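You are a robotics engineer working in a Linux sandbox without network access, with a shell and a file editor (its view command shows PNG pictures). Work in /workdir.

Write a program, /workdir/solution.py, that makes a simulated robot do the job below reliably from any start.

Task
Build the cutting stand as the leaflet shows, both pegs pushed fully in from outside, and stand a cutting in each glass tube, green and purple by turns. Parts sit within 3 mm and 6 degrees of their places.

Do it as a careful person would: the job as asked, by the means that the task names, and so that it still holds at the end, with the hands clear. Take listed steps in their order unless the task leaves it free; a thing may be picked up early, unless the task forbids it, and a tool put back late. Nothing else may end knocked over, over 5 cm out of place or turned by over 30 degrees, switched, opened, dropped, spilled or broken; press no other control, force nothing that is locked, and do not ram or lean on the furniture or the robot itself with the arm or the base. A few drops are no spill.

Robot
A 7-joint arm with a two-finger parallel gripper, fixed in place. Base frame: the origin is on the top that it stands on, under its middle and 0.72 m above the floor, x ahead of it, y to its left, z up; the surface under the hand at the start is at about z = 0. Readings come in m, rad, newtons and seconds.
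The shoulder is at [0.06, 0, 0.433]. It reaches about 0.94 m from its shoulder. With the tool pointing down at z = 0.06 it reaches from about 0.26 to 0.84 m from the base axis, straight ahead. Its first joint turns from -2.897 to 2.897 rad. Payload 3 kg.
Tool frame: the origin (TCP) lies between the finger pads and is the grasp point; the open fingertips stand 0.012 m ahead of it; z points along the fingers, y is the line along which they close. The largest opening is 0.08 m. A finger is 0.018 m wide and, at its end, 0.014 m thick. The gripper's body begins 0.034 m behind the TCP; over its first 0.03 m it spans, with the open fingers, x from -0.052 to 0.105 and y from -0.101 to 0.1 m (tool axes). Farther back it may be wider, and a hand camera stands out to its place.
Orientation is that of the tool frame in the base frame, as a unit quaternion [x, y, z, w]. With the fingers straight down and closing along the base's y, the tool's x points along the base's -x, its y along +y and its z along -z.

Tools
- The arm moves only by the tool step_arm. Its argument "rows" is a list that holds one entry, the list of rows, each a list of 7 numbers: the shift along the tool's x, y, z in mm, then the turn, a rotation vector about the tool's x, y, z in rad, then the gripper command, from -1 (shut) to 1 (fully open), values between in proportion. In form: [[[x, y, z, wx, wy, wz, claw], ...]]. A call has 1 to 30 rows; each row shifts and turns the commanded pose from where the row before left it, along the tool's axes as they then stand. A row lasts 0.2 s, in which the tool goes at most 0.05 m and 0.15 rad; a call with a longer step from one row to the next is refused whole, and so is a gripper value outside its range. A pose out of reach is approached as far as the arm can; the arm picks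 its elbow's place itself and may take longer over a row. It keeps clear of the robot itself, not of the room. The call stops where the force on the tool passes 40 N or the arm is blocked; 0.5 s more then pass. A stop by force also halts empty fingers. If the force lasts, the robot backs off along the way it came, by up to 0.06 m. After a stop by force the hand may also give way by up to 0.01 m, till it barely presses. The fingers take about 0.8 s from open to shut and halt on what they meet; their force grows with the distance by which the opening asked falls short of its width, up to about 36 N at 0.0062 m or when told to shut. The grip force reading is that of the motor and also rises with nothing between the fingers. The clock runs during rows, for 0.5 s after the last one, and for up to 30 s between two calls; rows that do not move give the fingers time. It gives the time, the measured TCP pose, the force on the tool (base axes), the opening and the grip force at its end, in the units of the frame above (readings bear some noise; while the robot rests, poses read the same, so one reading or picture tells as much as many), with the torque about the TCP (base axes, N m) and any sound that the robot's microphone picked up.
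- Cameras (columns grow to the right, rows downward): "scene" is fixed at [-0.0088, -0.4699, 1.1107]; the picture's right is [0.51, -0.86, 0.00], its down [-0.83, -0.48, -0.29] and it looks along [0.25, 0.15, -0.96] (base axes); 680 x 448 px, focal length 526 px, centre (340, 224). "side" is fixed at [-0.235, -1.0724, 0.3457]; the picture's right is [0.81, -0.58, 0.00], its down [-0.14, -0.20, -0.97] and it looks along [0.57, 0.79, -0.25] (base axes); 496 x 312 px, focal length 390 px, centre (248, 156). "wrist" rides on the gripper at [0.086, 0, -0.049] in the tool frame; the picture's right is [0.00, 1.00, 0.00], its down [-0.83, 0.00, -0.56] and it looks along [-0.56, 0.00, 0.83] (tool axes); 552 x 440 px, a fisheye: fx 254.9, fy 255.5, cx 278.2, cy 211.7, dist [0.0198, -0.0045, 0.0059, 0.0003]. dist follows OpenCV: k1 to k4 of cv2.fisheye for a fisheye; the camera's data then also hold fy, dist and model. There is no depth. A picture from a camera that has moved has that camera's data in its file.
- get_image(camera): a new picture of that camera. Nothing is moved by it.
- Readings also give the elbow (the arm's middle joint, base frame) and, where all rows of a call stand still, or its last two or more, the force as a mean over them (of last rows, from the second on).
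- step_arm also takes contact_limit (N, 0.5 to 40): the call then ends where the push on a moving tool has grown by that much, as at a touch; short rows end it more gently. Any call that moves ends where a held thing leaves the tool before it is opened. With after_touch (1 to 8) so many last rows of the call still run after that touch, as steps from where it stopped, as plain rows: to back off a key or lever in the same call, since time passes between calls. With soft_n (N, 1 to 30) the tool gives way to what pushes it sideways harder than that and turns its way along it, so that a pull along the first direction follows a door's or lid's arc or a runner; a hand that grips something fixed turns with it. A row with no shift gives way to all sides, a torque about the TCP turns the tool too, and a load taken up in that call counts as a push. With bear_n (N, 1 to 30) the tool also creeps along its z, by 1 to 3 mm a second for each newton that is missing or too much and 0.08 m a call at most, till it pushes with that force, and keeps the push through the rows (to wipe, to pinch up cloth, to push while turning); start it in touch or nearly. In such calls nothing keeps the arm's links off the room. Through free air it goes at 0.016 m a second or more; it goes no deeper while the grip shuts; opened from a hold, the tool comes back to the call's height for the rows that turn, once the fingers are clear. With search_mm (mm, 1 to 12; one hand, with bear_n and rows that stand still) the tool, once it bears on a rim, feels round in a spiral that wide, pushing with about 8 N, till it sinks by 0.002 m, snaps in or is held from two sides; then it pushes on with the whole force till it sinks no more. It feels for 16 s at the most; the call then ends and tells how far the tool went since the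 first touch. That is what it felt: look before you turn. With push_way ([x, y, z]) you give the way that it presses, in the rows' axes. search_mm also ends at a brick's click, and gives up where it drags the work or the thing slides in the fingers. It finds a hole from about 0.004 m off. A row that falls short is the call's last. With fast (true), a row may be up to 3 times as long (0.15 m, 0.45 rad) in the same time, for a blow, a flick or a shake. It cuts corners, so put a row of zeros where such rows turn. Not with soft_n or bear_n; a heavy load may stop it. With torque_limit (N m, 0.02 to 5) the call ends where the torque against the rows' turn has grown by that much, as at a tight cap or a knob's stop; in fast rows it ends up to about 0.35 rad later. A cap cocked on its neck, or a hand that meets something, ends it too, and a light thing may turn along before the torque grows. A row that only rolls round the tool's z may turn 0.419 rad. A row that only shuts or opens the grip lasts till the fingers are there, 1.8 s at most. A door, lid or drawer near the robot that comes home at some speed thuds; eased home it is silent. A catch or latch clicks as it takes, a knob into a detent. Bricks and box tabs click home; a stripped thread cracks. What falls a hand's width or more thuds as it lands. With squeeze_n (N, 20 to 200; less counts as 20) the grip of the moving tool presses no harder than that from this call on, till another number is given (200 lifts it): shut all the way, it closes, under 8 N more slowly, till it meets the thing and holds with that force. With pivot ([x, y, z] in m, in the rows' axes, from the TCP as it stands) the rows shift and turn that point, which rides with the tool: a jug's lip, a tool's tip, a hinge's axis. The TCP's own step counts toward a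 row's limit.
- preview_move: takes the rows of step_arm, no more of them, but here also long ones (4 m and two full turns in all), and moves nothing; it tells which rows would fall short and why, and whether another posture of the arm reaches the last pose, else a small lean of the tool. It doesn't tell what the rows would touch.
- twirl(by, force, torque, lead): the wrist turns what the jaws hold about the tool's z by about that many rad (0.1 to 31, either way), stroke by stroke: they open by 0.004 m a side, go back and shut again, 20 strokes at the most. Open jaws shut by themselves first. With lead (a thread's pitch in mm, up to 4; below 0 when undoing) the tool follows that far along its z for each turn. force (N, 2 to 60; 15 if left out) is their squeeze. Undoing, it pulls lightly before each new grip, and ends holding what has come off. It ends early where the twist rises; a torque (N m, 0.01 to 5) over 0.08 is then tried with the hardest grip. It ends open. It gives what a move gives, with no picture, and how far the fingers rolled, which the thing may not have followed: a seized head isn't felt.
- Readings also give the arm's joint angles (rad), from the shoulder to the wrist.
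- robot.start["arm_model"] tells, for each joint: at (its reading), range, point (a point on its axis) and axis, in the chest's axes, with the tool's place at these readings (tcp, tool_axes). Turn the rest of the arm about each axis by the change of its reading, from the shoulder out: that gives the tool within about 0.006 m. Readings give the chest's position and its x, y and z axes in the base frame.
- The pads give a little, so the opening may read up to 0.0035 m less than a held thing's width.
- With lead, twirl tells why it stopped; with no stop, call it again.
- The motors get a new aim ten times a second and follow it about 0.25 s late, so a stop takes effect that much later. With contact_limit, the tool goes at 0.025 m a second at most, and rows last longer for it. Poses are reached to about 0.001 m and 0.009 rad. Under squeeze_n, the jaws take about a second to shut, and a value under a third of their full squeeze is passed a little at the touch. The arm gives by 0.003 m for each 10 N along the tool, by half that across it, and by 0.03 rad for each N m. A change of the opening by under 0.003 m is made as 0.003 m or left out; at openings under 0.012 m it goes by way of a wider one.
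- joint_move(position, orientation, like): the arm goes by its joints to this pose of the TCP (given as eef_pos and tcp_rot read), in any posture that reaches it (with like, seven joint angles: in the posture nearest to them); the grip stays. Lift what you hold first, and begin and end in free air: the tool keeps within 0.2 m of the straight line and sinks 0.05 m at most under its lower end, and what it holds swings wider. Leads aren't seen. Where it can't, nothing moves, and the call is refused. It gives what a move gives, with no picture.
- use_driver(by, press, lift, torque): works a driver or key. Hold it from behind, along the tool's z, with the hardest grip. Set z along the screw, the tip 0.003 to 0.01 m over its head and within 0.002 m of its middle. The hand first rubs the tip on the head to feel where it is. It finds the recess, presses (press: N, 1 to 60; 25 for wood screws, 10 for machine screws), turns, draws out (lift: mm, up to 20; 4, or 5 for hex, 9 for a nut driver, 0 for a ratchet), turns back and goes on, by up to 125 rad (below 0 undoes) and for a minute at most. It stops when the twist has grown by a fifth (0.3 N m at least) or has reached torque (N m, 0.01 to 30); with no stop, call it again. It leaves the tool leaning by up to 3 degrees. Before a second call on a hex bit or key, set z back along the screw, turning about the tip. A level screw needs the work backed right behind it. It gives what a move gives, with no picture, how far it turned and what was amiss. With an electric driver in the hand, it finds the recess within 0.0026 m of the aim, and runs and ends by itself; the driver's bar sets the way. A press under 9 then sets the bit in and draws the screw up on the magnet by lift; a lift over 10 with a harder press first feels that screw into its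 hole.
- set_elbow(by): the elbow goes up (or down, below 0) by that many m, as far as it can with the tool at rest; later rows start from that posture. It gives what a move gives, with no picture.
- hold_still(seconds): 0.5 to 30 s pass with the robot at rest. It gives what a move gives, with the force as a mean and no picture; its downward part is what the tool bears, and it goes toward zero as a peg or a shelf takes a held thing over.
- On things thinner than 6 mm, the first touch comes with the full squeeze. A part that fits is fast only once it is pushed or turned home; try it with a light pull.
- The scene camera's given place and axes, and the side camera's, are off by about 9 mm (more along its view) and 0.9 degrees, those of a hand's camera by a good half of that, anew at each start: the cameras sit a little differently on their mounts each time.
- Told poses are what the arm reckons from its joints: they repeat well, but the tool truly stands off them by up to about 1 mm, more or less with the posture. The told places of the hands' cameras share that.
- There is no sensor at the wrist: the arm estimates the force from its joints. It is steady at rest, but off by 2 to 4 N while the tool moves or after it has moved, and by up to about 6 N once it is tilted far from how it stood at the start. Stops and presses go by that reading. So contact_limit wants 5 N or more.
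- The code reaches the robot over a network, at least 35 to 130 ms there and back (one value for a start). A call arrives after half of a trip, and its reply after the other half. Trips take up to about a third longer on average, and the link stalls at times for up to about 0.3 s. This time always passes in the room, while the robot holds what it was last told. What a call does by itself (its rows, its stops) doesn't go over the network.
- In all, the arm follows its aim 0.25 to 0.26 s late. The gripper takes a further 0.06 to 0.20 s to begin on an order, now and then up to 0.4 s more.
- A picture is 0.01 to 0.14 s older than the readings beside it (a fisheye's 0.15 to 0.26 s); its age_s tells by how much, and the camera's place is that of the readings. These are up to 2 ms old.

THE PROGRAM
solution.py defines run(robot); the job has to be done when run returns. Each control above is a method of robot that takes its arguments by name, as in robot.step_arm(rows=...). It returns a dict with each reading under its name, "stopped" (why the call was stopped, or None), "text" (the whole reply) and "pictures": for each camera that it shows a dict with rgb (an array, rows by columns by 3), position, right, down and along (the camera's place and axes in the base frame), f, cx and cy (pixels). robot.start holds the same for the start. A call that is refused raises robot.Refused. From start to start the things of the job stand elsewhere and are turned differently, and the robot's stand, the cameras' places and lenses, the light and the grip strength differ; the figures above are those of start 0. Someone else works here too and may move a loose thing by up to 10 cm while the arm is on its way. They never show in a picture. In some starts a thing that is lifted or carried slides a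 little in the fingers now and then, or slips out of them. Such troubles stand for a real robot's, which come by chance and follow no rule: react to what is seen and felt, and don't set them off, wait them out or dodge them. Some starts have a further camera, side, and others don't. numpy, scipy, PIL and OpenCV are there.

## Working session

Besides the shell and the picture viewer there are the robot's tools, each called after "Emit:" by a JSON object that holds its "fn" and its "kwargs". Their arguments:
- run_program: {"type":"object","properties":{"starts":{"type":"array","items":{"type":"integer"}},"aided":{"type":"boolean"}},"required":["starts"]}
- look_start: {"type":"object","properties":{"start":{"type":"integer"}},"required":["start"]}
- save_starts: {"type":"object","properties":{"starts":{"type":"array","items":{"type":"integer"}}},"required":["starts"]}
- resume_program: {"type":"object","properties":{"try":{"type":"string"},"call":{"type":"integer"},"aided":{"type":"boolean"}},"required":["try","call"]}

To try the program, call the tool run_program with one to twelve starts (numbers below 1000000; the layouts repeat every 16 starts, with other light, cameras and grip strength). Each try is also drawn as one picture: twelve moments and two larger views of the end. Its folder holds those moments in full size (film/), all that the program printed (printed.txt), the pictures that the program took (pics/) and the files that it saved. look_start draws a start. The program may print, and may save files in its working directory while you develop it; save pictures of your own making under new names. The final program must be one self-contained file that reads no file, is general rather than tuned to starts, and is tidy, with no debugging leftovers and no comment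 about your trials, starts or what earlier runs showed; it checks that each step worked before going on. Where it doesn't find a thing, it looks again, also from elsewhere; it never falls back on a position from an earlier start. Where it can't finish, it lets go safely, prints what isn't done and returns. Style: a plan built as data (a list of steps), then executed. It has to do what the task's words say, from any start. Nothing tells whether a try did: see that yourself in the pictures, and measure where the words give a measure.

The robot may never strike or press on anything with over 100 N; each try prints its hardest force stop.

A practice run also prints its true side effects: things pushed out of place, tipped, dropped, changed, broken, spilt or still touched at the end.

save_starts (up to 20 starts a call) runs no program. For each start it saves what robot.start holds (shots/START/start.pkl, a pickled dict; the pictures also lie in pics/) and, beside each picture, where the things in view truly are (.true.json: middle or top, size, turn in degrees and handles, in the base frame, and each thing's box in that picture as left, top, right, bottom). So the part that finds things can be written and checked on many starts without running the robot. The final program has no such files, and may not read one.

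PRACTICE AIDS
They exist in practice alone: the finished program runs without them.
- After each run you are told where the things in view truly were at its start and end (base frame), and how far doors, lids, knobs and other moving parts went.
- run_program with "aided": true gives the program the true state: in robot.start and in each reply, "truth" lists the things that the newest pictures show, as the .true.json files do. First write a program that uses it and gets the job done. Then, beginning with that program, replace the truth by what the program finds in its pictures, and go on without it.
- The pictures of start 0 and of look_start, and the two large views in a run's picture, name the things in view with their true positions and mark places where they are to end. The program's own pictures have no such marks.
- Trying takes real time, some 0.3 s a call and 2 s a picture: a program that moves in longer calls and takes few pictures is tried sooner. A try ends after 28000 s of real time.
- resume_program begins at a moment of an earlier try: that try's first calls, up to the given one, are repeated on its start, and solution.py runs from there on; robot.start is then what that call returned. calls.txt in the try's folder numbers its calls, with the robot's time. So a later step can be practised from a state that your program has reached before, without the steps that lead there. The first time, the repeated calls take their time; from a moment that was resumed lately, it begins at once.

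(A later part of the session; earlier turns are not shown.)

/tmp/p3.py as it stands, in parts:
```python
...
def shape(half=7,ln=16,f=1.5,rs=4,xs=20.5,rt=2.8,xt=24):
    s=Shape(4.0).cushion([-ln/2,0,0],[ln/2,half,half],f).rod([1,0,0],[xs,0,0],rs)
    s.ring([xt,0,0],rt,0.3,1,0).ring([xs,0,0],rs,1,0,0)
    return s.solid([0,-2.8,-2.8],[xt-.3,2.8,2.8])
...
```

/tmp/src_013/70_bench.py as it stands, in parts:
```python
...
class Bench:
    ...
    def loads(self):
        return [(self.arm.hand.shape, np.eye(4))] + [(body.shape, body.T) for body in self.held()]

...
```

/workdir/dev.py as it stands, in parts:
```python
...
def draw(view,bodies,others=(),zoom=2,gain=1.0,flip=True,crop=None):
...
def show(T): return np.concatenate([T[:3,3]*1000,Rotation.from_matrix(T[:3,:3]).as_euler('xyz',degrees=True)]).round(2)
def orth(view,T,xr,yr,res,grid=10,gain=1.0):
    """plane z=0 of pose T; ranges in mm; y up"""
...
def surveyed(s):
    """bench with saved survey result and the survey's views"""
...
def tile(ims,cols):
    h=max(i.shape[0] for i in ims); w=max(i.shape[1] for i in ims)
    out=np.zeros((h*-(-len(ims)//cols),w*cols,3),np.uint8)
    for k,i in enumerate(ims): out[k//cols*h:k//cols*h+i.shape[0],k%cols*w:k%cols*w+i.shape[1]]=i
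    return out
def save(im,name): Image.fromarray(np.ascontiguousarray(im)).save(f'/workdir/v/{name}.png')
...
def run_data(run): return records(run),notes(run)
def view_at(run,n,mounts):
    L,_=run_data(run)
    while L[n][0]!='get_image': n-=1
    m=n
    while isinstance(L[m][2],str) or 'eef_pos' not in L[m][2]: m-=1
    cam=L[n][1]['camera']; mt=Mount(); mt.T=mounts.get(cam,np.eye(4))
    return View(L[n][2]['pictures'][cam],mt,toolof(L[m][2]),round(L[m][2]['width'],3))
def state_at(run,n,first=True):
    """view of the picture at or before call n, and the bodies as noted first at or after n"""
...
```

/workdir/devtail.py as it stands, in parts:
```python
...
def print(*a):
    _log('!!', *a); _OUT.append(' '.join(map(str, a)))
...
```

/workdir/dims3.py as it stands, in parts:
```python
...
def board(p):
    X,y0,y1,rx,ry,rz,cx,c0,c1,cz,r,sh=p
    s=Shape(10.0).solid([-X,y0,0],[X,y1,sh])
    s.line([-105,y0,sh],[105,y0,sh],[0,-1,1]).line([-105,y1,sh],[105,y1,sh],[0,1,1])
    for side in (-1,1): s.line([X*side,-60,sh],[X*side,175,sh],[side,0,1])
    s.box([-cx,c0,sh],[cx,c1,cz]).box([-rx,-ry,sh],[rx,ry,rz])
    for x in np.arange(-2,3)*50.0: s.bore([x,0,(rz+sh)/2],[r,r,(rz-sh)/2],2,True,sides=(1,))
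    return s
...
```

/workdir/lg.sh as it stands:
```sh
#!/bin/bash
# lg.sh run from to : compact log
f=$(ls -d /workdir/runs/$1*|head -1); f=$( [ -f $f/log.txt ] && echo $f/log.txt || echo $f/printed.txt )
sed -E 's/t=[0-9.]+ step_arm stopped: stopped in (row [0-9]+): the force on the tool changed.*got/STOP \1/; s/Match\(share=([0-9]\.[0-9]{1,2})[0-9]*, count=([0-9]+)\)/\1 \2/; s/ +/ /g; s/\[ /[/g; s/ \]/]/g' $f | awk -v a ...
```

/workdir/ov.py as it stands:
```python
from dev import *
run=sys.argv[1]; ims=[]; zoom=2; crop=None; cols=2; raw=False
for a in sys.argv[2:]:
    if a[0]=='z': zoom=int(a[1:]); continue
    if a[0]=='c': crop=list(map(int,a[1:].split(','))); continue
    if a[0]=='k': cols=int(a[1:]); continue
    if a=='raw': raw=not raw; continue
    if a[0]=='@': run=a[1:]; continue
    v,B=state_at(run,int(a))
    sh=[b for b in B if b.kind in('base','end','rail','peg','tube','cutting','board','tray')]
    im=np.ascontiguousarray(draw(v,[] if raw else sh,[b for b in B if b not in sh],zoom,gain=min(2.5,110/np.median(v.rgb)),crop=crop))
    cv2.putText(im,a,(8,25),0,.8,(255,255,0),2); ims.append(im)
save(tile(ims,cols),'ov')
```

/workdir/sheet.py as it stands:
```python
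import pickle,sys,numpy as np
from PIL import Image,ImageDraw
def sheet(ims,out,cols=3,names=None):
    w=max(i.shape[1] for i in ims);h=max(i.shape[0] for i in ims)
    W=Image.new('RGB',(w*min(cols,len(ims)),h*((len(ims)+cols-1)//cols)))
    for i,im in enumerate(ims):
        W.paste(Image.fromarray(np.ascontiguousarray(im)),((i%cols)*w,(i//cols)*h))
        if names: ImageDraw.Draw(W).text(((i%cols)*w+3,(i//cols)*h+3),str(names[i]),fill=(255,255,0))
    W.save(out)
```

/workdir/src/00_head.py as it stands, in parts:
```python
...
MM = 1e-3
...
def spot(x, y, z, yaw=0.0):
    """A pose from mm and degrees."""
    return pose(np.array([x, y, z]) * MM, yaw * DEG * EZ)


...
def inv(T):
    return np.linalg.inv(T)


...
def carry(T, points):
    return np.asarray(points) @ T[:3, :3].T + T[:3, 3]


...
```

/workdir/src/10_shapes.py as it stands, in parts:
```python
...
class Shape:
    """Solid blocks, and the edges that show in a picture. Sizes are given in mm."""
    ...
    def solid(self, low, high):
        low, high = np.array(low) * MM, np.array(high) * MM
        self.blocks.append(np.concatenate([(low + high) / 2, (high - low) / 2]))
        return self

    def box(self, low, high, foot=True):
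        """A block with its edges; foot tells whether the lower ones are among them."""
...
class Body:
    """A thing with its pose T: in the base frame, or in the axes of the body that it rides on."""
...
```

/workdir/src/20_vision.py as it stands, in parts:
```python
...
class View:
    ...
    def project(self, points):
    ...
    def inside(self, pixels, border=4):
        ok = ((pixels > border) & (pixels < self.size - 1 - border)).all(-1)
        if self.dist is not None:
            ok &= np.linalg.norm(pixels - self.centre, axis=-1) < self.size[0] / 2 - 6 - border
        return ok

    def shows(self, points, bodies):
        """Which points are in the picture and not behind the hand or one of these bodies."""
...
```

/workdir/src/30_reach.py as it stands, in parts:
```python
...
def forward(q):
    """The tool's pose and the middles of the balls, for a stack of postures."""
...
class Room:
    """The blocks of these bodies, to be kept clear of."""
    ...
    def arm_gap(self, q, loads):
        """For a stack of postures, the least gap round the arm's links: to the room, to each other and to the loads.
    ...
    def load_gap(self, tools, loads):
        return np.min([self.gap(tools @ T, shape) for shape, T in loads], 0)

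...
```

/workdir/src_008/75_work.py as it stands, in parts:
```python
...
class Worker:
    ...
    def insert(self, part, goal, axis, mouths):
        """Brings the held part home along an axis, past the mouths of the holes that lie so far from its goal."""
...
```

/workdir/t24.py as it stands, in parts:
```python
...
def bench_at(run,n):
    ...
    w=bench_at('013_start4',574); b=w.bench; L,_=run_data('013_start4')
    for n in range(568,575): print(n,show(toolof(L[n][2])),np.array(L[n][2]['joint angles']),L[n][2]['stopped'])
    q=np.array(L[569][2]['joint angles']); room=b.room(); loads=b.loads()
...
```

```bash
cd /workdir && ./lg.sh 015_start14 860 1260 | grep -E "===|!!|take|width|STOP|sound|REFUSED|search" | cut -c1-190 | head -70; ./lg.sh 017_start7 | cut -c1-220
```

```text
[863] width 0.0031 squeeze 20.8 off [0.08 -0.15 -0.13 0.01 0.24 0.19]
 [884] STOP row 3 touch F=[0.3, -1.4, 3.6]
 [888] STOP row 1 touch F=[0.3, -1.3, 3.3]
 [892] STOP row 1 touch F=[-0.1, -1.2, 3.7]
!! green cutting in tube 1: the green cutting doesn't show on the stand
[907] === step purple cutting in tube 2 t 1175.0 cpu 199
[919] search green cutting False [367.51 424.28 82.19 2.1 -4.47 -108.67]
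[931] search green cutting True [631.45 191.87 3.1 -77.4 -68.3 17.72]
[931] take purple cutting True 2.2 [-3.37 -3.89 112.04 180. -60. 49.08]
[937] take purple cutting True 2.2 [-3.51 -3.76 112.04 180. -60. 46.95]
 [939] STOP the force on the tool passed its limit at 43 N (the readings are from after the stop); the commanded pose is now the measured one F=[-1.2, 1.3, 0.6]
!! purple cutting in tube 2: the arm was stopped on its way: the force on the tool passed its limit at 43 N (the readings are from after the stop); the commanded pose is now the measured one
[939] === step green cutting in tube 3 t 1234.4 cpu 211
[939] take green cutting True 2.4 [7.58 -2.98 113.77 -180. -60. 158.56]
[946] take green cutting True 2.5 [7.81 -2.29 113.77 180. -60. 163.63]
[952] width 0.0026 squeeze 21.9 off [0.08 -0.33 -0.45 -0.01 -0.02 -0.14]
 [964] STOP row 3 touch F=[-0.4, 0.2, 1.4]
 [968] STOP row 4 touch F=[-0.3, -0.4, 2.3]
 [972] STOP row 1 touch F=[-0.2, 0.9, 2.2]
 [976] STOP row 1 touch F=[-0.7, -0.9, 2.9]
!! green cutting in tube 3: the green cutting doesn't show on the stand
[992] === step purple cutting in tube 4 t 1302.0 cpu 221
[1004] search green cutting True [89.56 406.12 1.48 74.84 69.57 14.73]
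[1004] take purple cutting True 2.2 [-3.51 -3.76 112.04 180. -60. 46.95]
[1011] take purple cutting True 2.2 [-3.01 -4.17 112.04 180. -60. 54.11]
[1017] width 0.0031 squeeze 19.1 off [0.46 0.23 0.01 -0.06 0.01 -0.15]
 [1035] STOP row 3 touch F=[-1.0, -0.3, 3.1]
 [1039] STOP row 1 touch F=[-0.3, -1.7, 3.5]
 [1043] STOP row 1 touch F=[-0.2, -1.8, 0.5]
!! purple cutting in tube 4: the purple cutting doesn't show on the stand
[1058] === step green cutting in tube 5 t 1394.9 cpu 234
[1070] search purple cutting False [307.44 334.39 110.26 -10.35 -1.07 -80.54]
[1082] search purple cutting False [307.44 334.39 110.26 -10.35 -1.07 -80.54]
[1094] search purple cutting False [307.44 334.39 110.26 -10.35 -1.07 -80.54]
[1106] search purple cutting False [307.44 334.39 110.26 -10.35 -1.07 -80.54]
[1118] search purple cutting False [307.44 334.39 110.26 -10.35 -1.07 -80.54]
[1130] search purple cutting False [307.44 334.39 110.26 -10.35 -1.07 -80.54]
[1142] search purple cutting False [307.44 334.39 110.26 -10.35 -1.07 -80.54]
[1154] search purple cutting False [307.44 334.39 110.26 -10.35 -1.07 -80.54]
[1154] take green cutting False 4.1 [5.2 -6.97 27.79 159.85 78.71 -71.85]
 [1156] STOP the force on the tool passed its limit at 53 N (the readings are from after the stop); the commanded pose is now the measured one F=[0.3, -0.5, 0.7]
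!! green cutting in tube 5: the arm was stopped on its way: the force on the tool passed its limit at 53 N (the readings are from after the stop); the commanded pose is now the measured one
[1156] === step green cutting in tube 1 t 1556.1 cpu 252
[1156] take green cutting False 4.1 [5.2 -6.97 27.79 159.85 78.71 -71.85]
[1163] take green cutting False 3.7 [10. -0.75 58.45 137.43 -81.11 -142.93]
[1170] width 0.0029 squeeze 21.5 off [0.54 -0.31 -0.37 0.17 -0.06 -0.11]
[1192] search green cutting True [572.05 333.31 3. -79.14 -62.28 109.69]
[1192] take green cutting True 2.7 [7.22 -3.77 113.77 -180. -60. 152.44]
[1198] take green cutting True 2.7 [4.85 -1.71 112.04 180. -60. 160.58]
[1204] width 0.0031 squeeze 22.4 off [0.42 0.4 -0.16 0.17 -0. 0.02]
 [1208] REFUSED joint_move: it found no way there; nothing moved
 [1209] REFUSED joint_move: it found no way there; nothing moved
 [1210] REFUSED joint_move: it found no way there; nothing moved
 [1211] REFUSED joint_move: it found no way there; nothing moved
 [1212] REFUSED joint_move: it found no way there; nothing moved
 [1213] REFUSED joint_move: it found no way there; nothing moved
 [1214] REFUSED joint_move: it found no way there; nothing moved
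 [1215] REFUSED joint_move: it found no way there; nothing moved
 [1216] REFUSED joint_move: it found no way there; nothing moved
[1243] === step purple cutting in tube 2 t 1682.7 cpu 269
[1243] take purple cutting False 4.1 [9.17 -3.55 58.17 9.38 -60.41 -28.71]
 [1245] STOP row 1: the force on the tool passed its limit at 40 N (the readings are from after the stop); the commanded pose is now the measured one F=[1.5, 0.3, -0.2]
 [1248] STOP the force on the tool passed its limit at 169 N (the readings are from after the stop); the commanded pose is now the measured one F=[0.2, 0.6, 1.3]
!! purple cutting in tube 2: the arm was stopped on its way: the force on the tool passed its limit at 169 N (the readings are from after the stop); the commanded pose is now the measured on
[1248] === step green cutting in tube 3 t 1693.8 cpu 271
[1248] take green cutting False 4.3 [-7.53 5.8 121.02 134.1 -81.63 7.13]
[1255] take green cutting False 4.3 [-5.81 6.27 119.37 -47.08 81.79 -92.93]
[0] === step survey of the table t 0 cpu 1
[34] recognise green cutting Match(share=np.float64(0.9848484848484849), count=66) [-12.23 -4.19 -0.94 -0.41 5.99 0.41]
[48] recognise green cutting Match(share=np.float64(0.9438202247191011), count=89) [-0.09 -0.46 -0.11 0.03 0.69 2.63]
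[61] recognise green cutting Match(share=np.float64(1.0), count=86) [0.11 -0.77 0.99 -0.05 0.07 -4.13]
 [67] STOP row 1: the held thing left the tool; the commanded pose is now the measured one F=[-1.8, 1.4, -0.7]
[80] recognise purple cutting Match(share=np.float64(0.9375), count=64) [-1.65 -1.46 -2.31 -0.46 0.47 2.72]
 [82] STOP the arm was blocked (hand on something outside); the commanded pose is now the measured one F=[-3.2, 1.2, 0.2]
```

```bash
cd /workdir && cat > /tmp/c1.py <<'E'
import sys; sys.path.insert(0,'/workdir')
from t24 import *
for run,n in (('017_start7',82),('015_start14',939),('015_start14',1156),('015_start14',1248)):
    w=bench_at(run,n-1); b=w.bench; L,_=run_data(run)
    m=n-1
    while isinstance(L[m][2],str) or 'joint angles' not in L[m][2]: m-=1
    q0=np.array(L[m][2]['joint angles']); like=np.array(L[n][1]['like']); q1=np.array(L[n][2]['joint angles'])
    print(run,n,L[n][0]); print(' from',q0,show(forward(q0)[0])); print(' like',like,show(forward(like)[0])); print(' stop',q1,show(forward(q1)[0]))
    print(' share',(q1-q0)/(like-q0), 'dt',L[n][2]['time_s']-L[m][2]['time_s'])
    room=b.room(); loads=b.loads(); qs=np.linspace(q0,like,12)
    print(' planned gaps',room.load_gap(forward(qs)[0],loads)*1000,room.arm_gap(qs,loads)*1000)
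    T=forward(q1[None])[0]
    print(' at stop',sorted((round(Room([x]).load_gap(T,loads)[0]*1000),x.name) for x in b.bodies)[:3], room.arm_gap(q1[None],loads))
    print(' ',L[n][2]['text'][:330].replace('\n',' | '))
E
python /tmp/c1.py
```

```text
017_start7 82 joint_move
 from [-1.199  0.375 -0.035  1.927  0.019  1.731 -1.51 ] [ 204.68 -402.54  303.37  128.99   -2.63 -163.48]
 like [-1.151  0.939 -0.013  1.672 -0.059  1.871 -0.011] [ 200.45 -362.35  131.21 -172.47  -76.74  109.34]
 stop [-1.134  0.885 -0.038  1.696 -0.04   1.859 -0.161] [ 202.73 -369.15  148.09  158.72  -73.3   138.52]
 share [ 1.363  0.905 -0.135  0.906  0.753  0.914  0.9  ] dt 2.700000000000017
 planned gaps [30.    30.    30.    30.    30.    30.    30.    30.    30.    30.    21.905 14.979] [30. 30. 30. 30. 30. 30. 30. 30. 30. 30. 30. 30.]
 at stop [(23, 'purple cutting'), (30, 'base'), (30, 'board')] [0.03]
  time_s: 188.3 | eef_pos: [0.203, -0.3694, 0.1486] | tcp_rot: [0.383, 0.699, 0.346, -0.496] | force: [-3.2, 1.2, 0.2] | ft_torque: [0.08, -0.17, -0.27] | width: 0.0164 | grasp_force: 0.1 | joint angles: [-1.134, 0.885, -0.038, 1.696, -0.04, 1.859, -0.161] | elbow: [0.183, -0.27, 0.57] | the wrist leant on something, up to 127 N | chest position: [0.
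015_start14 939 joint_move
 from [0.777 0.302 0.442 2.04  0.777 0.744 0.67 ] [ 224.14  604.59  340.06  153.79  -28.81 -175.88]
 like [0.691 1.028 0.577 1.578 1.004 0.647 0.851] [256.47 697.43 151.19 174.19 -59.59 141.72]
 stop [0.698 0.988 0.565 1.599 0.983 0.66  0.855] [255.21 695.25 163.64 172.09 -58.24 145.34]
 share [0.919 0.945 0.912 0.955 0.908 0.869 1.025] dt 2.0
 planned gaps [30.    30.    30.    30.    30.    30.    30.    30.    30.    30.    23.508 14.385] [30. 30. 30. 30. 30. 30. 30. 30. 30. 30. 30. 30.]
 at stop [(20, 'purple cutting'), (30, 'base'), (30, 'board')] [0.03]
  time_s: 1234.4 | eef_pos: [0.2544, 0.6956, 0.1637] | tcp_rot: [0.29, 0.823, 0.202, -0.446] | force: [-1.2, 1.3, 0.6] | ft_torque: [-0.29, -0.24, -0.21] | width: 0.0161 | grasp_force: 0.1 | joint angles: [0.698, 0.988, 0.565, 1.599, 0.983, 0.66, 0.855] | elbow: [0.2631, 0.2279, 0.549] | chest position: [-0.0, 0.0001, 0.4331] | chest axes: [[1.0, 0.0
015_start14 1156 joint_move
 from [ 1.497  0.091 -0.688  2.398  0.276  0.911  1.412] [ 353.89  339.36  272.86 -167.21   -8.66  133.01]
 like [1.136 0.643 0.077 1.97  0.414 0.704 0.851] [ 232.08  551.59  132.72 -179.84  -19.22 -179.48]
 stop [ 1.243  0.49  -0.145  2.08   0.361  0.78   1.023] [ 290.3   496.87  177.81 -173.38  -12.64  167.94]
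 share [0.703 0.723 0.709 0.743 0.616 0.632 0.693] dt 1.7999999999999545
 planned gaps [30. 30. 30. 30. 30. 30. 30. 30. 30. 30. 30. 30.] [30. 30. 30. 30. 30. 30. 30. 30. 30. 30. 30. 30.]
 at stop [(30, 'base'), (30, 'board'), (30, 'counter')] [0.03]
  time_s: 1556.1 | eef_pos: [0.2903, 0.4962, 0.1769] | tcp_rot: [0.098, 0.987, -0.046, -0.116] | force: [0.3, -0.5, 0.7] | ft_torque: [0.0, -0.13, -0.11] | width: 0.0161 | grasp_force: 0.1 | joint angles: [1.243, 0.49, -0.145, 2.08, 0.361, 0.78, 1.023] | elbow: [0.142, 0.205, 0.6728] | chest position: [-0.0, 0.0001, 0.4331] | chest axes: [[1.0, 0.000
015_start14 1248 joint_move
 from [ 1.548 -0.199  0.04   2.15   0.01   1.189  0.044] [ 49.88 493.84 486.23 179.92   0.08 -91.79]
 like [ 1.52   1.122  0.127  1.096 -0.051  0.934  1.597] [  26.77  763.46  126.21 -179.67   -4.22 -179.45]
 stop [ 1.522  1.014  0.12   1.176 -0.044  0.967  1.466] [  27.14  757.78  169.32 -179.82   -3.81 -171.67]
 share [0.935 0.918 0.916 0.924 0.885 0.869 0.916] dt 2.7000000000000455
 planned gaps [30.    30.    30.    30.    30.    30.    30.    30.    30.    27.629 30.    30.   ] [30. 30. 30. 30. 30. 30. 30. 30. 30. 30. 30. 30.]
 at stop [(30, 'base'), (30, 'board'), (30, 'counter')] [0.03]
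  time_s: 1693.8 | eef_pos: [0.026, 0.7574, 0.1689] | tcp_rot: [-0.073, 0.997, -0.004, -0.034] | force: [0.2, 0.6, 1.3] | ft_torque: [-0.08, -0.07, -0.06] | width: 0.0159 | grasp_force: 0.0 | joint angles: [1.522, 1.014, 0.12, 1.176, -0.044, 0.967, 1.466] | elbow: [0.0649, 0.312, 0.53] | chest position: [-0.0, 0.0001, 0.4331] | chest axes: [[1.0, 0.0
```

```bash
cd /workdir && ls runs/017_start7/film runs/015_start14/film; python - <<'E'
from PIL import Image
for r in ('017_start7','015_start14'):
    im=Image.open(f'runs/{r}/film.png'); print(im.size)
E
python - <<'E'
import sys; sys.path.insert(0,'/workdir')
from t24 import *
for run,n in (('017_start7',82),('015_start14',939),('015_start14',1156),('015_start14',1248)):
    w=bench_at(run,n-1); b=w.bench; L,_=run_data(run)
    print([x for x in L[n][2]['text'].split('\n') if 'leant' in x or 'stopp' in x])
    q1=np.array(L[n][2]['joint angles']); T,balls=forward(q1)
    print(' board',show(b.board.T),'leaflet',show(b.leaflet.T))
    print(' in board axes',(carry(inv(b.board.T),np.vstack([balls[-6:],T[:3,3],carry(T,[[.11,0,-.04],[0,.1,-.04],[0,-.1,-.04]])]))*1000).round().tolist())
E
```

```text
runs/015_start14/film:
00_0s.png
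01_174s.png
02_792s.png
03_1148s.png
04_1351s.png
05_1372s.png
06_1665s.png
07_1874s.png
08_2033s.png
09_2046s.png
10_2382s.png
11_2609s.png

runs/017_start7/film:
00_0s.png
01_24s.png
02_39s.png
03_55s.png
04_63s.png
05_84s.png
06_104s.png
07_118s.png
08_135s.png
09_151s.png
10_170s.png
11_188s.png
(1280, 1000)
(1280, 1000)
['the wrist leant on something, up to 127 N', 'stopped: the arm was blocked (hand on something outside); the commanded pose is now the measured one']
 board [ 123.34 -190.12   -0.28   -0.01    0.16 -134.96] leaflet [ 532.45  -84.84    5.82  -30.02    0.23 -132.03]
 in board axes [[41.0, 357.0, 319.0], [56.0, 374.0, 285.0], [117.0, 352.0, 289.0], [129.0, 366.0, 248.0], [137.0, 381.0, 207.0], [121.0, 335.0, 193.0], [70.0, 183.0, 149.0], [84.0, 188.0, 265.0], [-13.0, 248.0, 170.0], [178.0, 190.0, 149.0]]
['stopped: the force on the tool passed its limit at 43 N (the readings are from after the stop); the commanded pose is now the measured one']
 board [334.92 690.37   0.44  -0.09   0.01  90.04] leaflet [ 80.49 476.36   5.29 -29.83   0.2   97.16]
 in board axes [[-123.0, 12.0, 397.0], [-100.0, 13.0, 364.0], [-147.0, 20.0, 319.0], [-137.0, -17.0, 296.0], [-124.0, -54.0, 276.0], [-94.0, -23.0, 250.0], [5.0, 79.0, 163.0], [14.0, 102.0, 278.0], [56.0, -11.0, 191.0], [-94.0, 121.0, 177.0]]
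['stopped: the force on the tool passed its limit at 53 N (the readings are from after the stop); the commanded pose is now the measured one']
 board [334.92 690.37   0.44  -0.09   0.01  90.04] leaflet [ 80.49 476.36   5.29 -29.83   0.2   97.16]
 in board axes [[-210.0, 119.0, 440.0], [-196.0, 103.0, 406.0], [-240.0, 56.0, 397.0], [-211.0, 23.0, 392.0], [-179.0, -7.0, 388.0], [-182.0, 5.0, 339.0], [-194.0, 44.0, 177.0], [-168.0, 140.0, 240.0], [-93.0, 17.0, 205.0], [-288.0, 53.0, 227.0]]
['stopped: the force on the tool passed its limit at 169 N (the readings are from after the stop); the commanded pose is now the measured one']
 board [334.92 690.37   0.44  -0.09   0.01  90.04] leaflet [ 80.49 476.36   5.29 -29.83   0.2   97.16]
 in board axes [[-53.0, 363.0, 405.0], [-21.0, 360.0, 382.0], [-18.0, 295.0, 377.0], [26.0, 291.0, 381.0], [70.0, 293.0, 386.0], [70.0, 296.0, 336.0], [68.0, 307.0, 169.0], [52.0, 413.0, 217.0], [167.0, 319.0, 209.0], [-31.0, 290.0, 210.0]]
```

View /workdir/runs/017_start7/film.png

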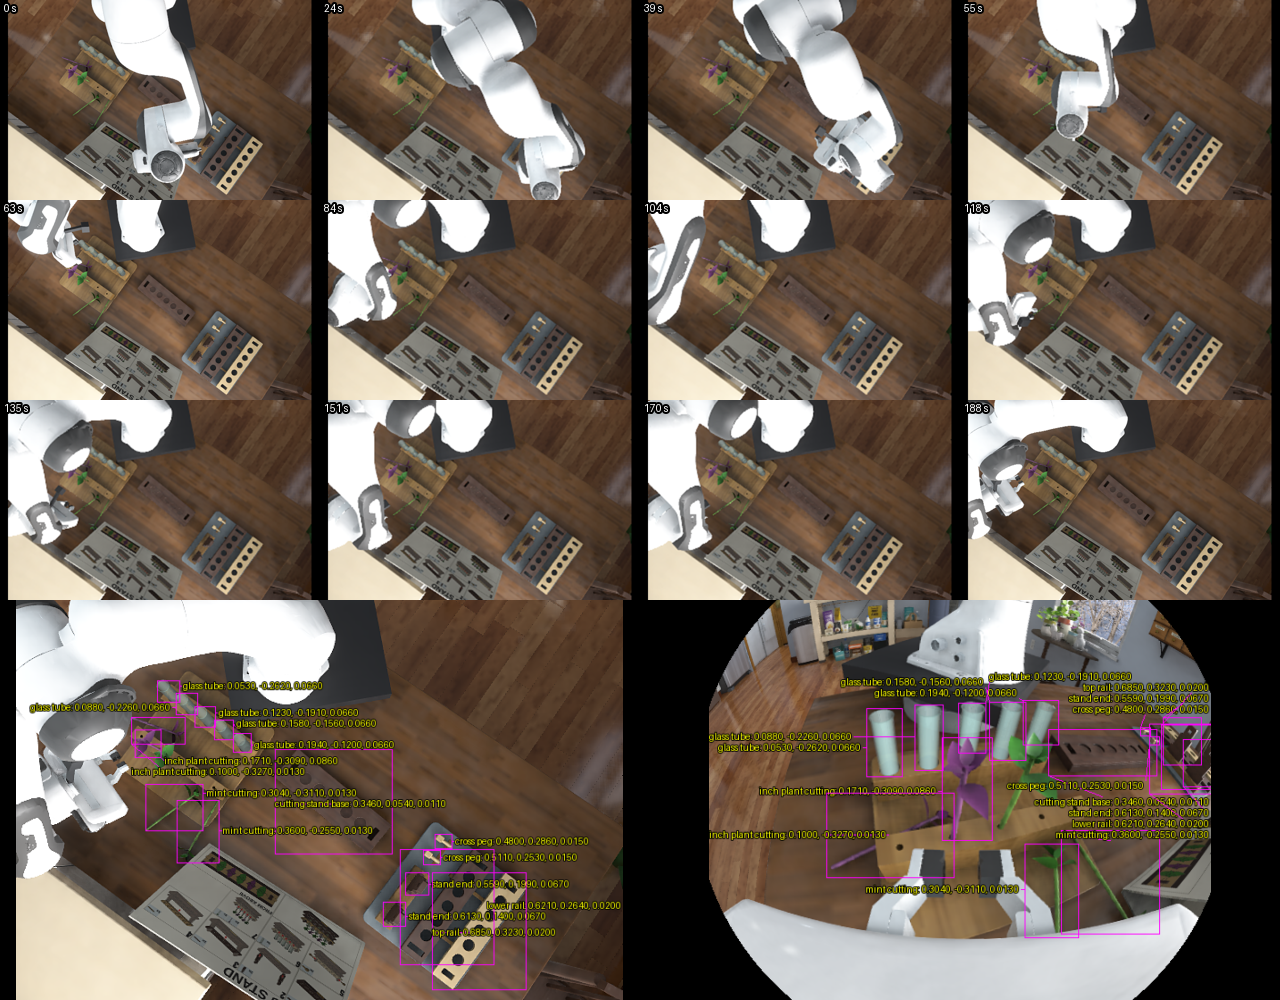

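```bash
cd /workdir && ./lg.sh 015_start14 863 893 | grep -v stand| cut -c1-120; python ov.py 015_start14 c130,90,430,400 z1 k4 870 880 883 887 raw 870 880 883 887; python - <<'E'
import sys; sys.path.insert(0,'/workdir')
from dev import *
L,N=run_data('015_start14')
print([(n,L[n][1].get('camera')) for n in range(863,893) if L[n][0]=='get_image'])
E
```

```text
[863] width 0.0031 squeeze 20.8 off [0.08 -0.15 -0.13 0.01 0.24 0.19]
[870] held 0.97 61 [-2.36 -0.8 2.41 -6.11 4.91 4.05]
[871] gate 91.96086854181858 tip 0 [0. 0. 0.]
[872] land [0.04 -0.28]
[874] held 0.94 50 [-1.61 -0.74 2.59 -7.96 0.73 5.15]
[874] before [4.66 5.58 0.38]
[875] land [0.03 0.11]
[877] held 0.96 75 [-0.93 0.16 4.39 -8.64 6.44 5.03]
[877] before [-8.4 -9.36 1.01]
[878] land [-0.36 -0.64]
[880] held 0.91 35 [-1.62 0.91 9.1 -6.84 10.1 2.54]
[880] before [-8.93 -9.01 -2.14]
[883] held 0.94 32 [-3.84 1.46 12.05 -6.31 9.82 1.63]
[883] inside [-9.24 -8.97 -26.12]
 [884] STOP row 3 touch F=[0.3, -1.4, 3.6]
[887] held 0.94 47 [-5.19 1.49 15.23 -4.71 10.95 0.26]
[887] home [-9.26 -9.2 41.88]
 [888] STOP row 1 touch F=[0.3, -1.3, 3.3]
[891] held 0.94 50 [-6.27 1.5 16.58 -4.34 10.77 0.26]
[891] home [-8.21 -9.06 39.86]
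 [892] STOP row 1 touch F=[-0.1, -1.2, 3.7]
[(869, 'wrist'), (870, 'scene'), (873, 'wrist'), (874, 'scene'), (876, 'wrist'), (877, 'scene'), (879, 'wrist'), (880, 'scene'), (882, 'wrist'), (883, 'scene'), (886, 'wrist'), (887, 'scene'), (890, 'wrist'), (891, 'scene')]
```

```bash
cd /workdir && python ov.py 015_start14 c150,120,410,410 z1 k4 869 879 882 886 raw 869 879 882 886; python - <<'E'
from PIL import Image
im=Image.open('/workdir/v/ov.png'); im.resize((int(im.width*1.3),int(im.height*1.3)),Image.BICUBIC).save('/workdir/v/ov.png')
E
```

```text
(no output)
```

View /workdir/v/ov.png

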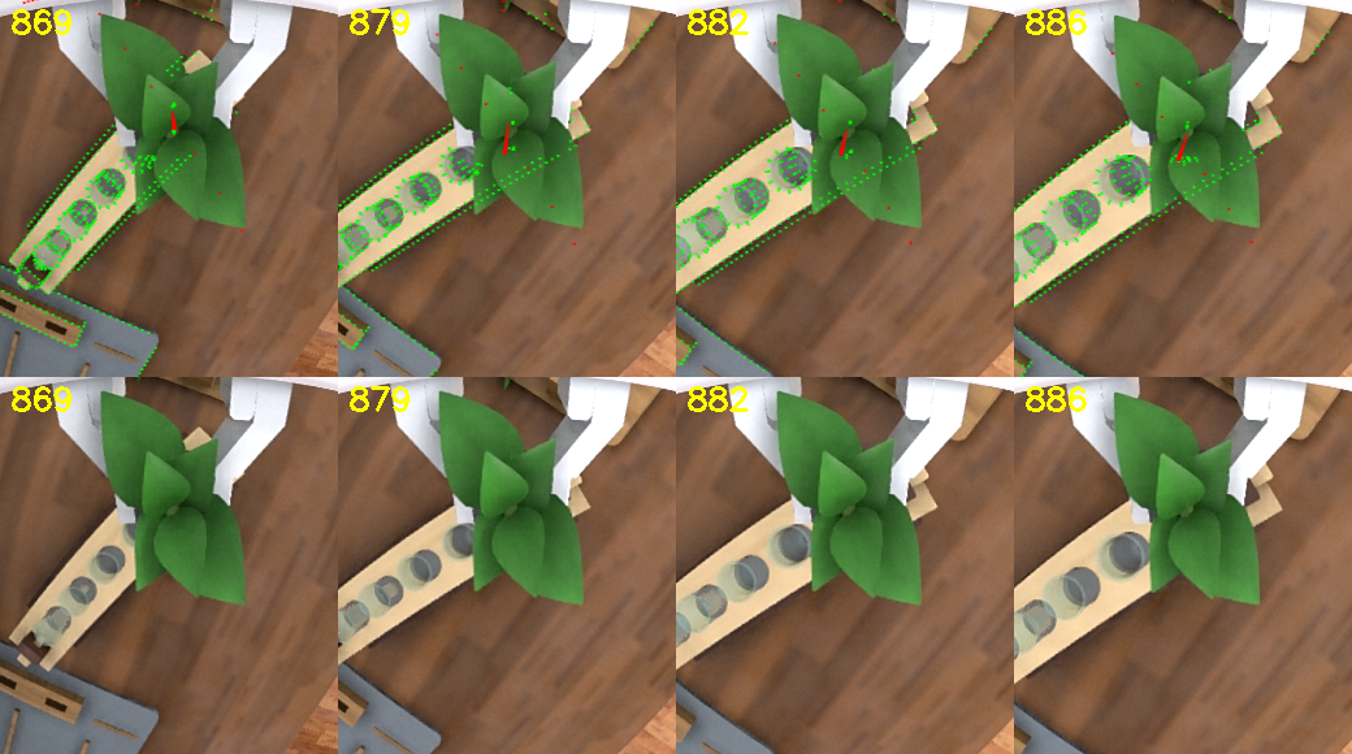

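```bash
cd /workdir && cat > /tmp/k1.py <<'E'
import sys; sys.path.insert(0,'/workdir')
from dev import *
ims=[]
for s in (7,14,1,5):
    b,views=surveyed(s)
    P=carry(b.board.T,np.array([[x,430,200] for x in range(-500,600,50)])*MM)
    sc=[v.shows(P,[]).sum() for v in views[:-1]]
    o=np.argsort(sc)[::-1][:2]
    for v in [views[o[0]],views[o[1]],views[-1]]:
        im=orth(v,b.board.T@spot(0,0,200),(-600,600),(250,750),2.6,100,gain=1.0); ims.append(im)
    print(s,[carry(inv(b.board.T),v.eye).round(2) for v in [views[o[0]],views[o[1]],views[-1]]])
save(tile(ims,3),'ov')
E
python /tmp/k1.py
```

```text
7 [array([ 0.07, -0.12,  0.28]), array([-0.34,  0.02,  0.53]), array([-0.37,  0.08,  1.16])]
14 [array([-0.13, -0.09,  0.27]), array([-0.26,  0.13,  0.27]), array([-0.29, -0.16,  1.21])]
1 [array([-0.06, -0.12,  0.28]), array([-0.27,  0.06,  0.52]), array([-0.51, -0.35,  1.12])]
5 [array([-0.  , -0.13,  0.28]), array([-0.22,  0.  ,  0.28]), array([-0.35, -0.08,  1.15])]
```

View /workdir/v/ov.png

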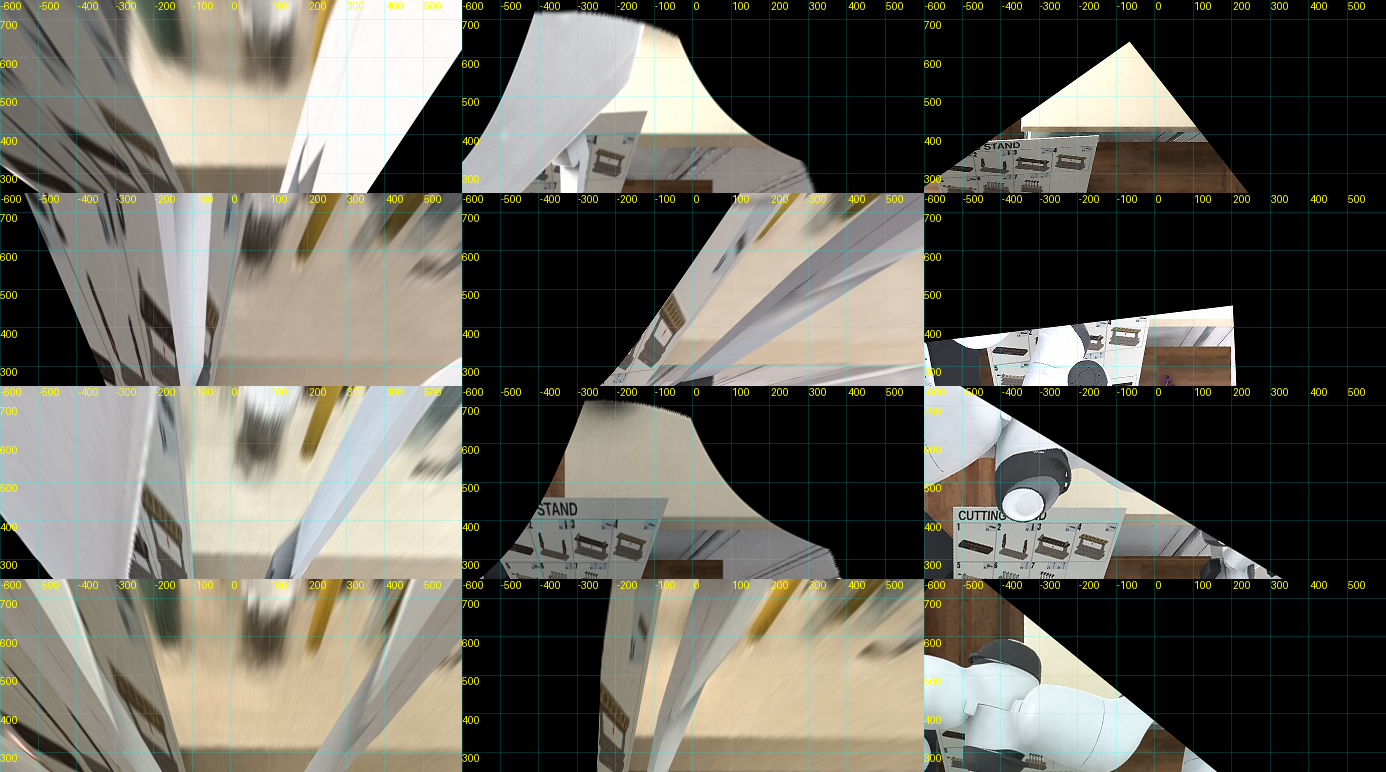

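```bash
cd /workdir && cat > /tmp/k2.py <<'E'
import sys; sys.path.insert(0,'/workdir')
from t24 import *
c=Shape(opaque=False).solid([-340,428,0],[900,1200,180])
for run,n in (('017_start7',82),('015_start14',1248),('015_start14',1245),('015_start14',939)):
    w=bench_at(run,n-1); b=w.bench; L,_=run_data(run)
    print(run,n,L[n][0],[ (k,L[k][0]) for k in range(n-3,n)])
    q1=np.array(L[n][2]['joint angles']); qs=[q1]+([np.array(L[n][1]['like'])] if 'like' in L[n][1] else [])
    R=Room([Body('c',c,b.board.T)])
    for q in qs:
        T=forward(q[None])[0]
        print('  ',show(inv(b.board.T)@T[0]),R.load_gap(T,b.loads())*1000,R.arm_gap(q[None],[])*1000)
# housing
L,N=run_data('015_start14'); best=[]
for n,(nm,kw,o) in enumerate(L):
    if nm=='get_image' and kw['camera']=='scene':
        v=view_at('015_start14',n,N[-1][2]['mounts']); p=carry(v.tool,[.09,0,-.06])
        if v.inside(v.project(p),30): best.append((np.linalg.norm(p-v.eye),n,v))
print([(round(a,2),n) for a,n,_ in sorted(best,key=lambda x:x[0])][:12])
ims=[]
for d,n,v in sorted(best,key=lambda x:x[0])[:24:4]:
    s=Shape(8).box([68,-17,-88],[110,17,-38]); h=Body('x',s,v.tool); v.hand=Body('hand',Shape())
    c=v.project(carry(v.tool,[.08,0,-.06])).astype(int)
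    ims.append(draw(v,[h],[],4,crop=[max(c[0]-45,0),max(c[1]-45,0),c[0]+45,c[1]+45]))
save(tile(ims,3),'ov')
E
python /tmp/k2.py
```

```text
017_start7 82 joint_move [(79, 'step_arm'), (80, 'get_image'), (81, 'joint_move')]
   [ 70.17 182.65 148.61 159.3  -73.3  -87.07] [30.] [0.4]
   [  67.02  176.23  131.72 -171.85  -76.66 -116.3 ] [30.] [-3.212]
015_start14 1248 joint_move [(1245, 'step_arm'), (1246, 'get_image'), (1247, 'joint_move')]
   [  67.6   307.46  169.4  -179.85   -3.91   98.29] [30.] [30.]
   [  73.28  307.89  126.29 -179.68   -4.32   90.51] [13.123] [30.]
015_start14 1245 step_arm [(1242, 'step_arm'), (1243, 'get_image'), (1244, 'joint_move')]
   [  74.43  271.84  131.77 -179.28   -3.91  -89.28] [30.] [30.]
015_start14 939 joint_move [(936, 'step_arm'), (937, 'get_image'), (938, 'joint_move')]
   [  4.91  79.44 163.34 172.18 -58.32  55.22] [30.] [30.]
   [  7.1   78.19 150.88 174.29 -59.67  51.59] [30.] [30.]
[(np.float64(0.72), 4), (np.float64(0.82), 1222), (np.float64(0.82), 870), (np.float64(0.82), 959), (np.float64(0.83), 1024), (np.float64(0.84), 1450), (np.float64(0.85), 1229), (np.float64(0.85), 880), (np.float64(0.85), 1226), (np.float64(0.85), 874), (np.float64(0.85), 877), (np.float64(0.85), 963)]
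```

View /workdir/v/ov.png

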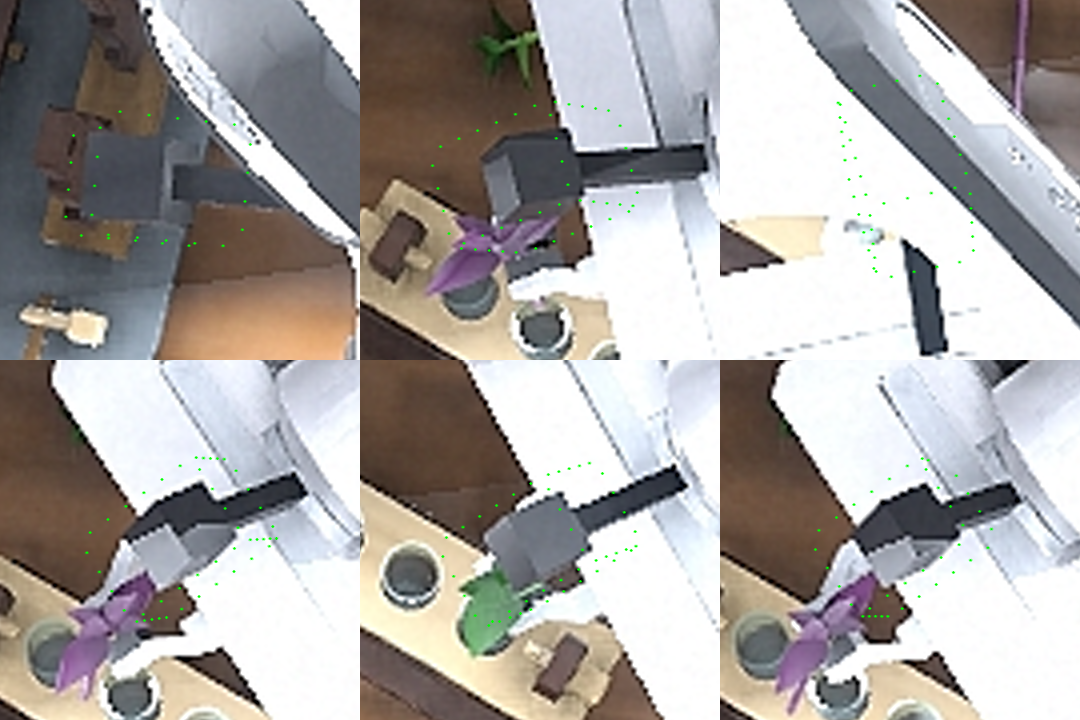

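```bash
cd /workdir && python - <<'E'
import sys; sys.path.insert(0,'/workdir')
from dev import *
L,N=run_data('015_start14')
for n in range(1243,1249):
    o=L[n][2]; print(n,L[n][0],[x for x in o['text'].split('\n') if any(k in x for k in ('leant','stopp','eef','time','joint an'))] if L[n][0]!='get_image' else '')
ims=[]
for n in (1243,1246):
    v,B=state_at('015_start14',n); sh=[b for b in B if b.kind in('base','leaflet','board','cutting')]
    ims.append(draw(v,sh,[],1,gain=min(2.5,110/np.median(v.rgb))))
for f in ('06_1665s','07_1874s'):
    im=np.array(Image.open(f'runs/015_start14/film/{f}.png').convert('RGB')); ims.append(cv2.resize(im,(552,int(552*im.shape[0]/im.shape[1]))))
save(tile(ims,2),'ov')
E
```

```text
1243 get_image 
1244 joint_move ['time_s: 1687.3', 'eef_pos: [0.064, 0.7646, 0.1325]', 'joint angles: [1.541, 1.096, 0.059, 1.122, -0.159, 0.918, -1.491]']
1245 step_arm ['time_s: 1688.1', 'eef_pos: [0.0631, 0.7647, 0.132]', 'joint angles: [1.539, 1.096, 0.063, 1.126, -0.159, 0.913, -1.491]', 'stopped in row 1: the force on the tool passed its limit at 40 N (the readings are from after the stop); the commanded pose is now the measured one']
1246 get_image 
1247 joint_move ['time_s: 1691.1', 'eef_pos: [0.0503, 0.4939, 0.4869]', 'joint angles: [1.548, -0.199, 0.04, 2.15, 0.01, 1.189, 0.044]']
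1248 joint_move ['time_s: 1693.8', 'eef_pos: [0.026, 0.7574, 0.1689]', 'joint angles: [1.522, 1.014, 0.12, 1.176, -0.044, 0.967, 1.466]', 'stopped: the force on the tool passed its limit at 169 N (the readings are from after the stop); the commanded pose is now the measured one']
```

View /workdir/v/ov.png

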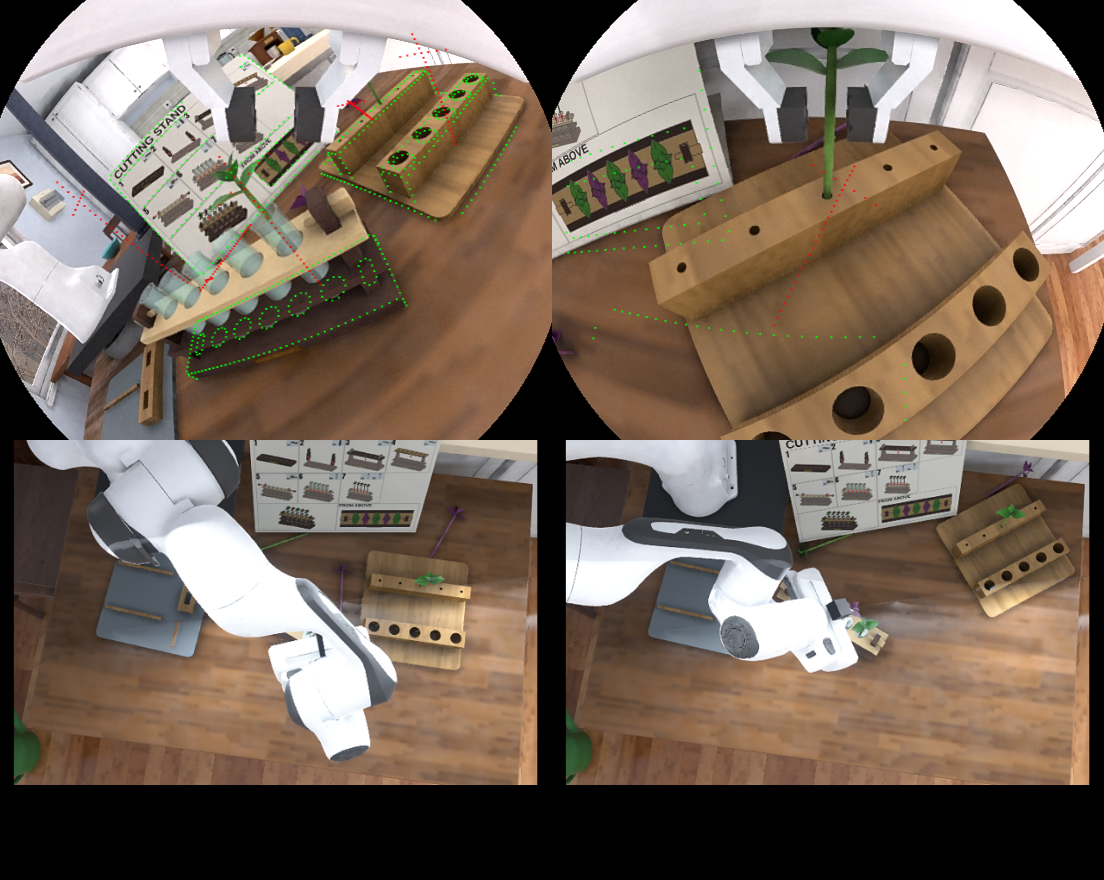

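```bash
cd /workdir && python - <<'E'
import sys; sys.path.insert(0,'/workdir')
from dev import *
for run in ('015_start14','017_start14','017_start4','017_start5','017_start7','017_start9','017_start12','017_start1'):
    L,N=run_data(run); st=N[1][2]; Bd=[b for b in st['bodies'] if b[0]=='board'][0][3]
    print(run,N[1][0])
    for b,k in zip(st['bodies'],st['known']):
        if b[1]=='cutting': T=inv(Bd)@b[3]; print('   ',b[2],k,(T[:3,3]*1000).round(),T[:3,2].round(2))
E
```

```text
015_start14 26
    green True [-50. 115.   9.] [-0.    0.02  1.  ]
    green True [-171.  195.    2.] [ 0.38 -0.91  0.15]
    purple True [ 54. 113.   8.] [-0.05  0.03  1.  ]
    purple True [ 38. 212.   3.] [0.4  0.92 0.07]
    green False [ 0.  0. -0.] [0. 0. 1.]
017_start14 32
    green True [-57. 111.   7.] [0.05 0.04 1.  ]
    green True [-171.  194.    3.] [ 0.38 -0.91  0.14]
    purple True [ 50. 113.   8.] [-0.01  0.03  1.  ]
    purple True [ 38. 213.   3.] [0.4  0.92 0.07]
    green False [0. 0. 0.] [-0. -0.  1.]
017_start4 32
    green True [-46. 119.   8.] [-0.01 -0.06  1.  ]
    green True [  2. 117.   9.] [-0.02 -0.01  1.  ]
    green True [-26. 152. 125.] [-0.49 -0.56 -0.67]
    purple True [101. 114.   7.] [-0.03  0.03  1.  ]
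    purple True [ 98. 130.   9.] [-0.5   0.86  0.04]
017_start5 33
    green True [-125.   27.   11.] [-0.3   0.95  0.05]
    green True [-36. 153.  10.] [-0.81  0.58  0.04]
    green True [111. 194.  10.] [-0.97  0.22  0.04]
    purple True [ 52. 112.   8.] [-0.02  0.04  1.  ]
    purple True [102. 115.   7.] [-0.04  0.02  1.  ]
017_start7 34
    green True [ -9. 109.   8.] [0.06 0.05 1.  ]
    green True [-114.  134.   11.] [-0.1   0.99  0.03]
    green True [-16. 289.   2.] [-0.33 -0.93  0.14]
    purple True [ 52. 114.  10.] [-0.03  0.03  1.  ]
    purple True [190.  99.   1.] [-0.96 -0.24  0.15]
017_start9 33
    green True [  5. 117.   9.] [-0.04  0.01  1.  ]
    green True [-104.  226.    2.] [ 0.94 -0.3   0.15]
    green True [-132.  193.    2.] [-0.07 -0.99  0.12]
    purple True [ 51. 114.   8.] [-0.04 -0.01  1.  ]
    purple True [142.  12.   1.] [-0.52  0.7   0.48]
017_start12 34
    green True [-39. 167.  33.] [-0.98  0.14 -0.12]
    green True [-299.  238.    2.] [ 0.91 -0.41  0.11]
    green True [-94. 229.  -1.] [ 0.93 -0.33  0.17]
    purple True [ 64. 156.  40.] [-0.88  0.44 -0.15]
    purple True [220. 118.   2.] [-0.86  0.49  0.14]
017_start1 32
    green True [-45. 109.   7.] [-0.04  0.07  1.  ]
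    green True [-138.  228.    2.] [-0.2  -0.98  0.08]
    green True [-51.  95.  10.] [ 0.95 -0.31  0.09]
    purple True [42. 72. 90.] [ 0.15  0.88 -0.45]
    purple True [144. 224.   0.] [-0.99 -0.08  0.14]
```

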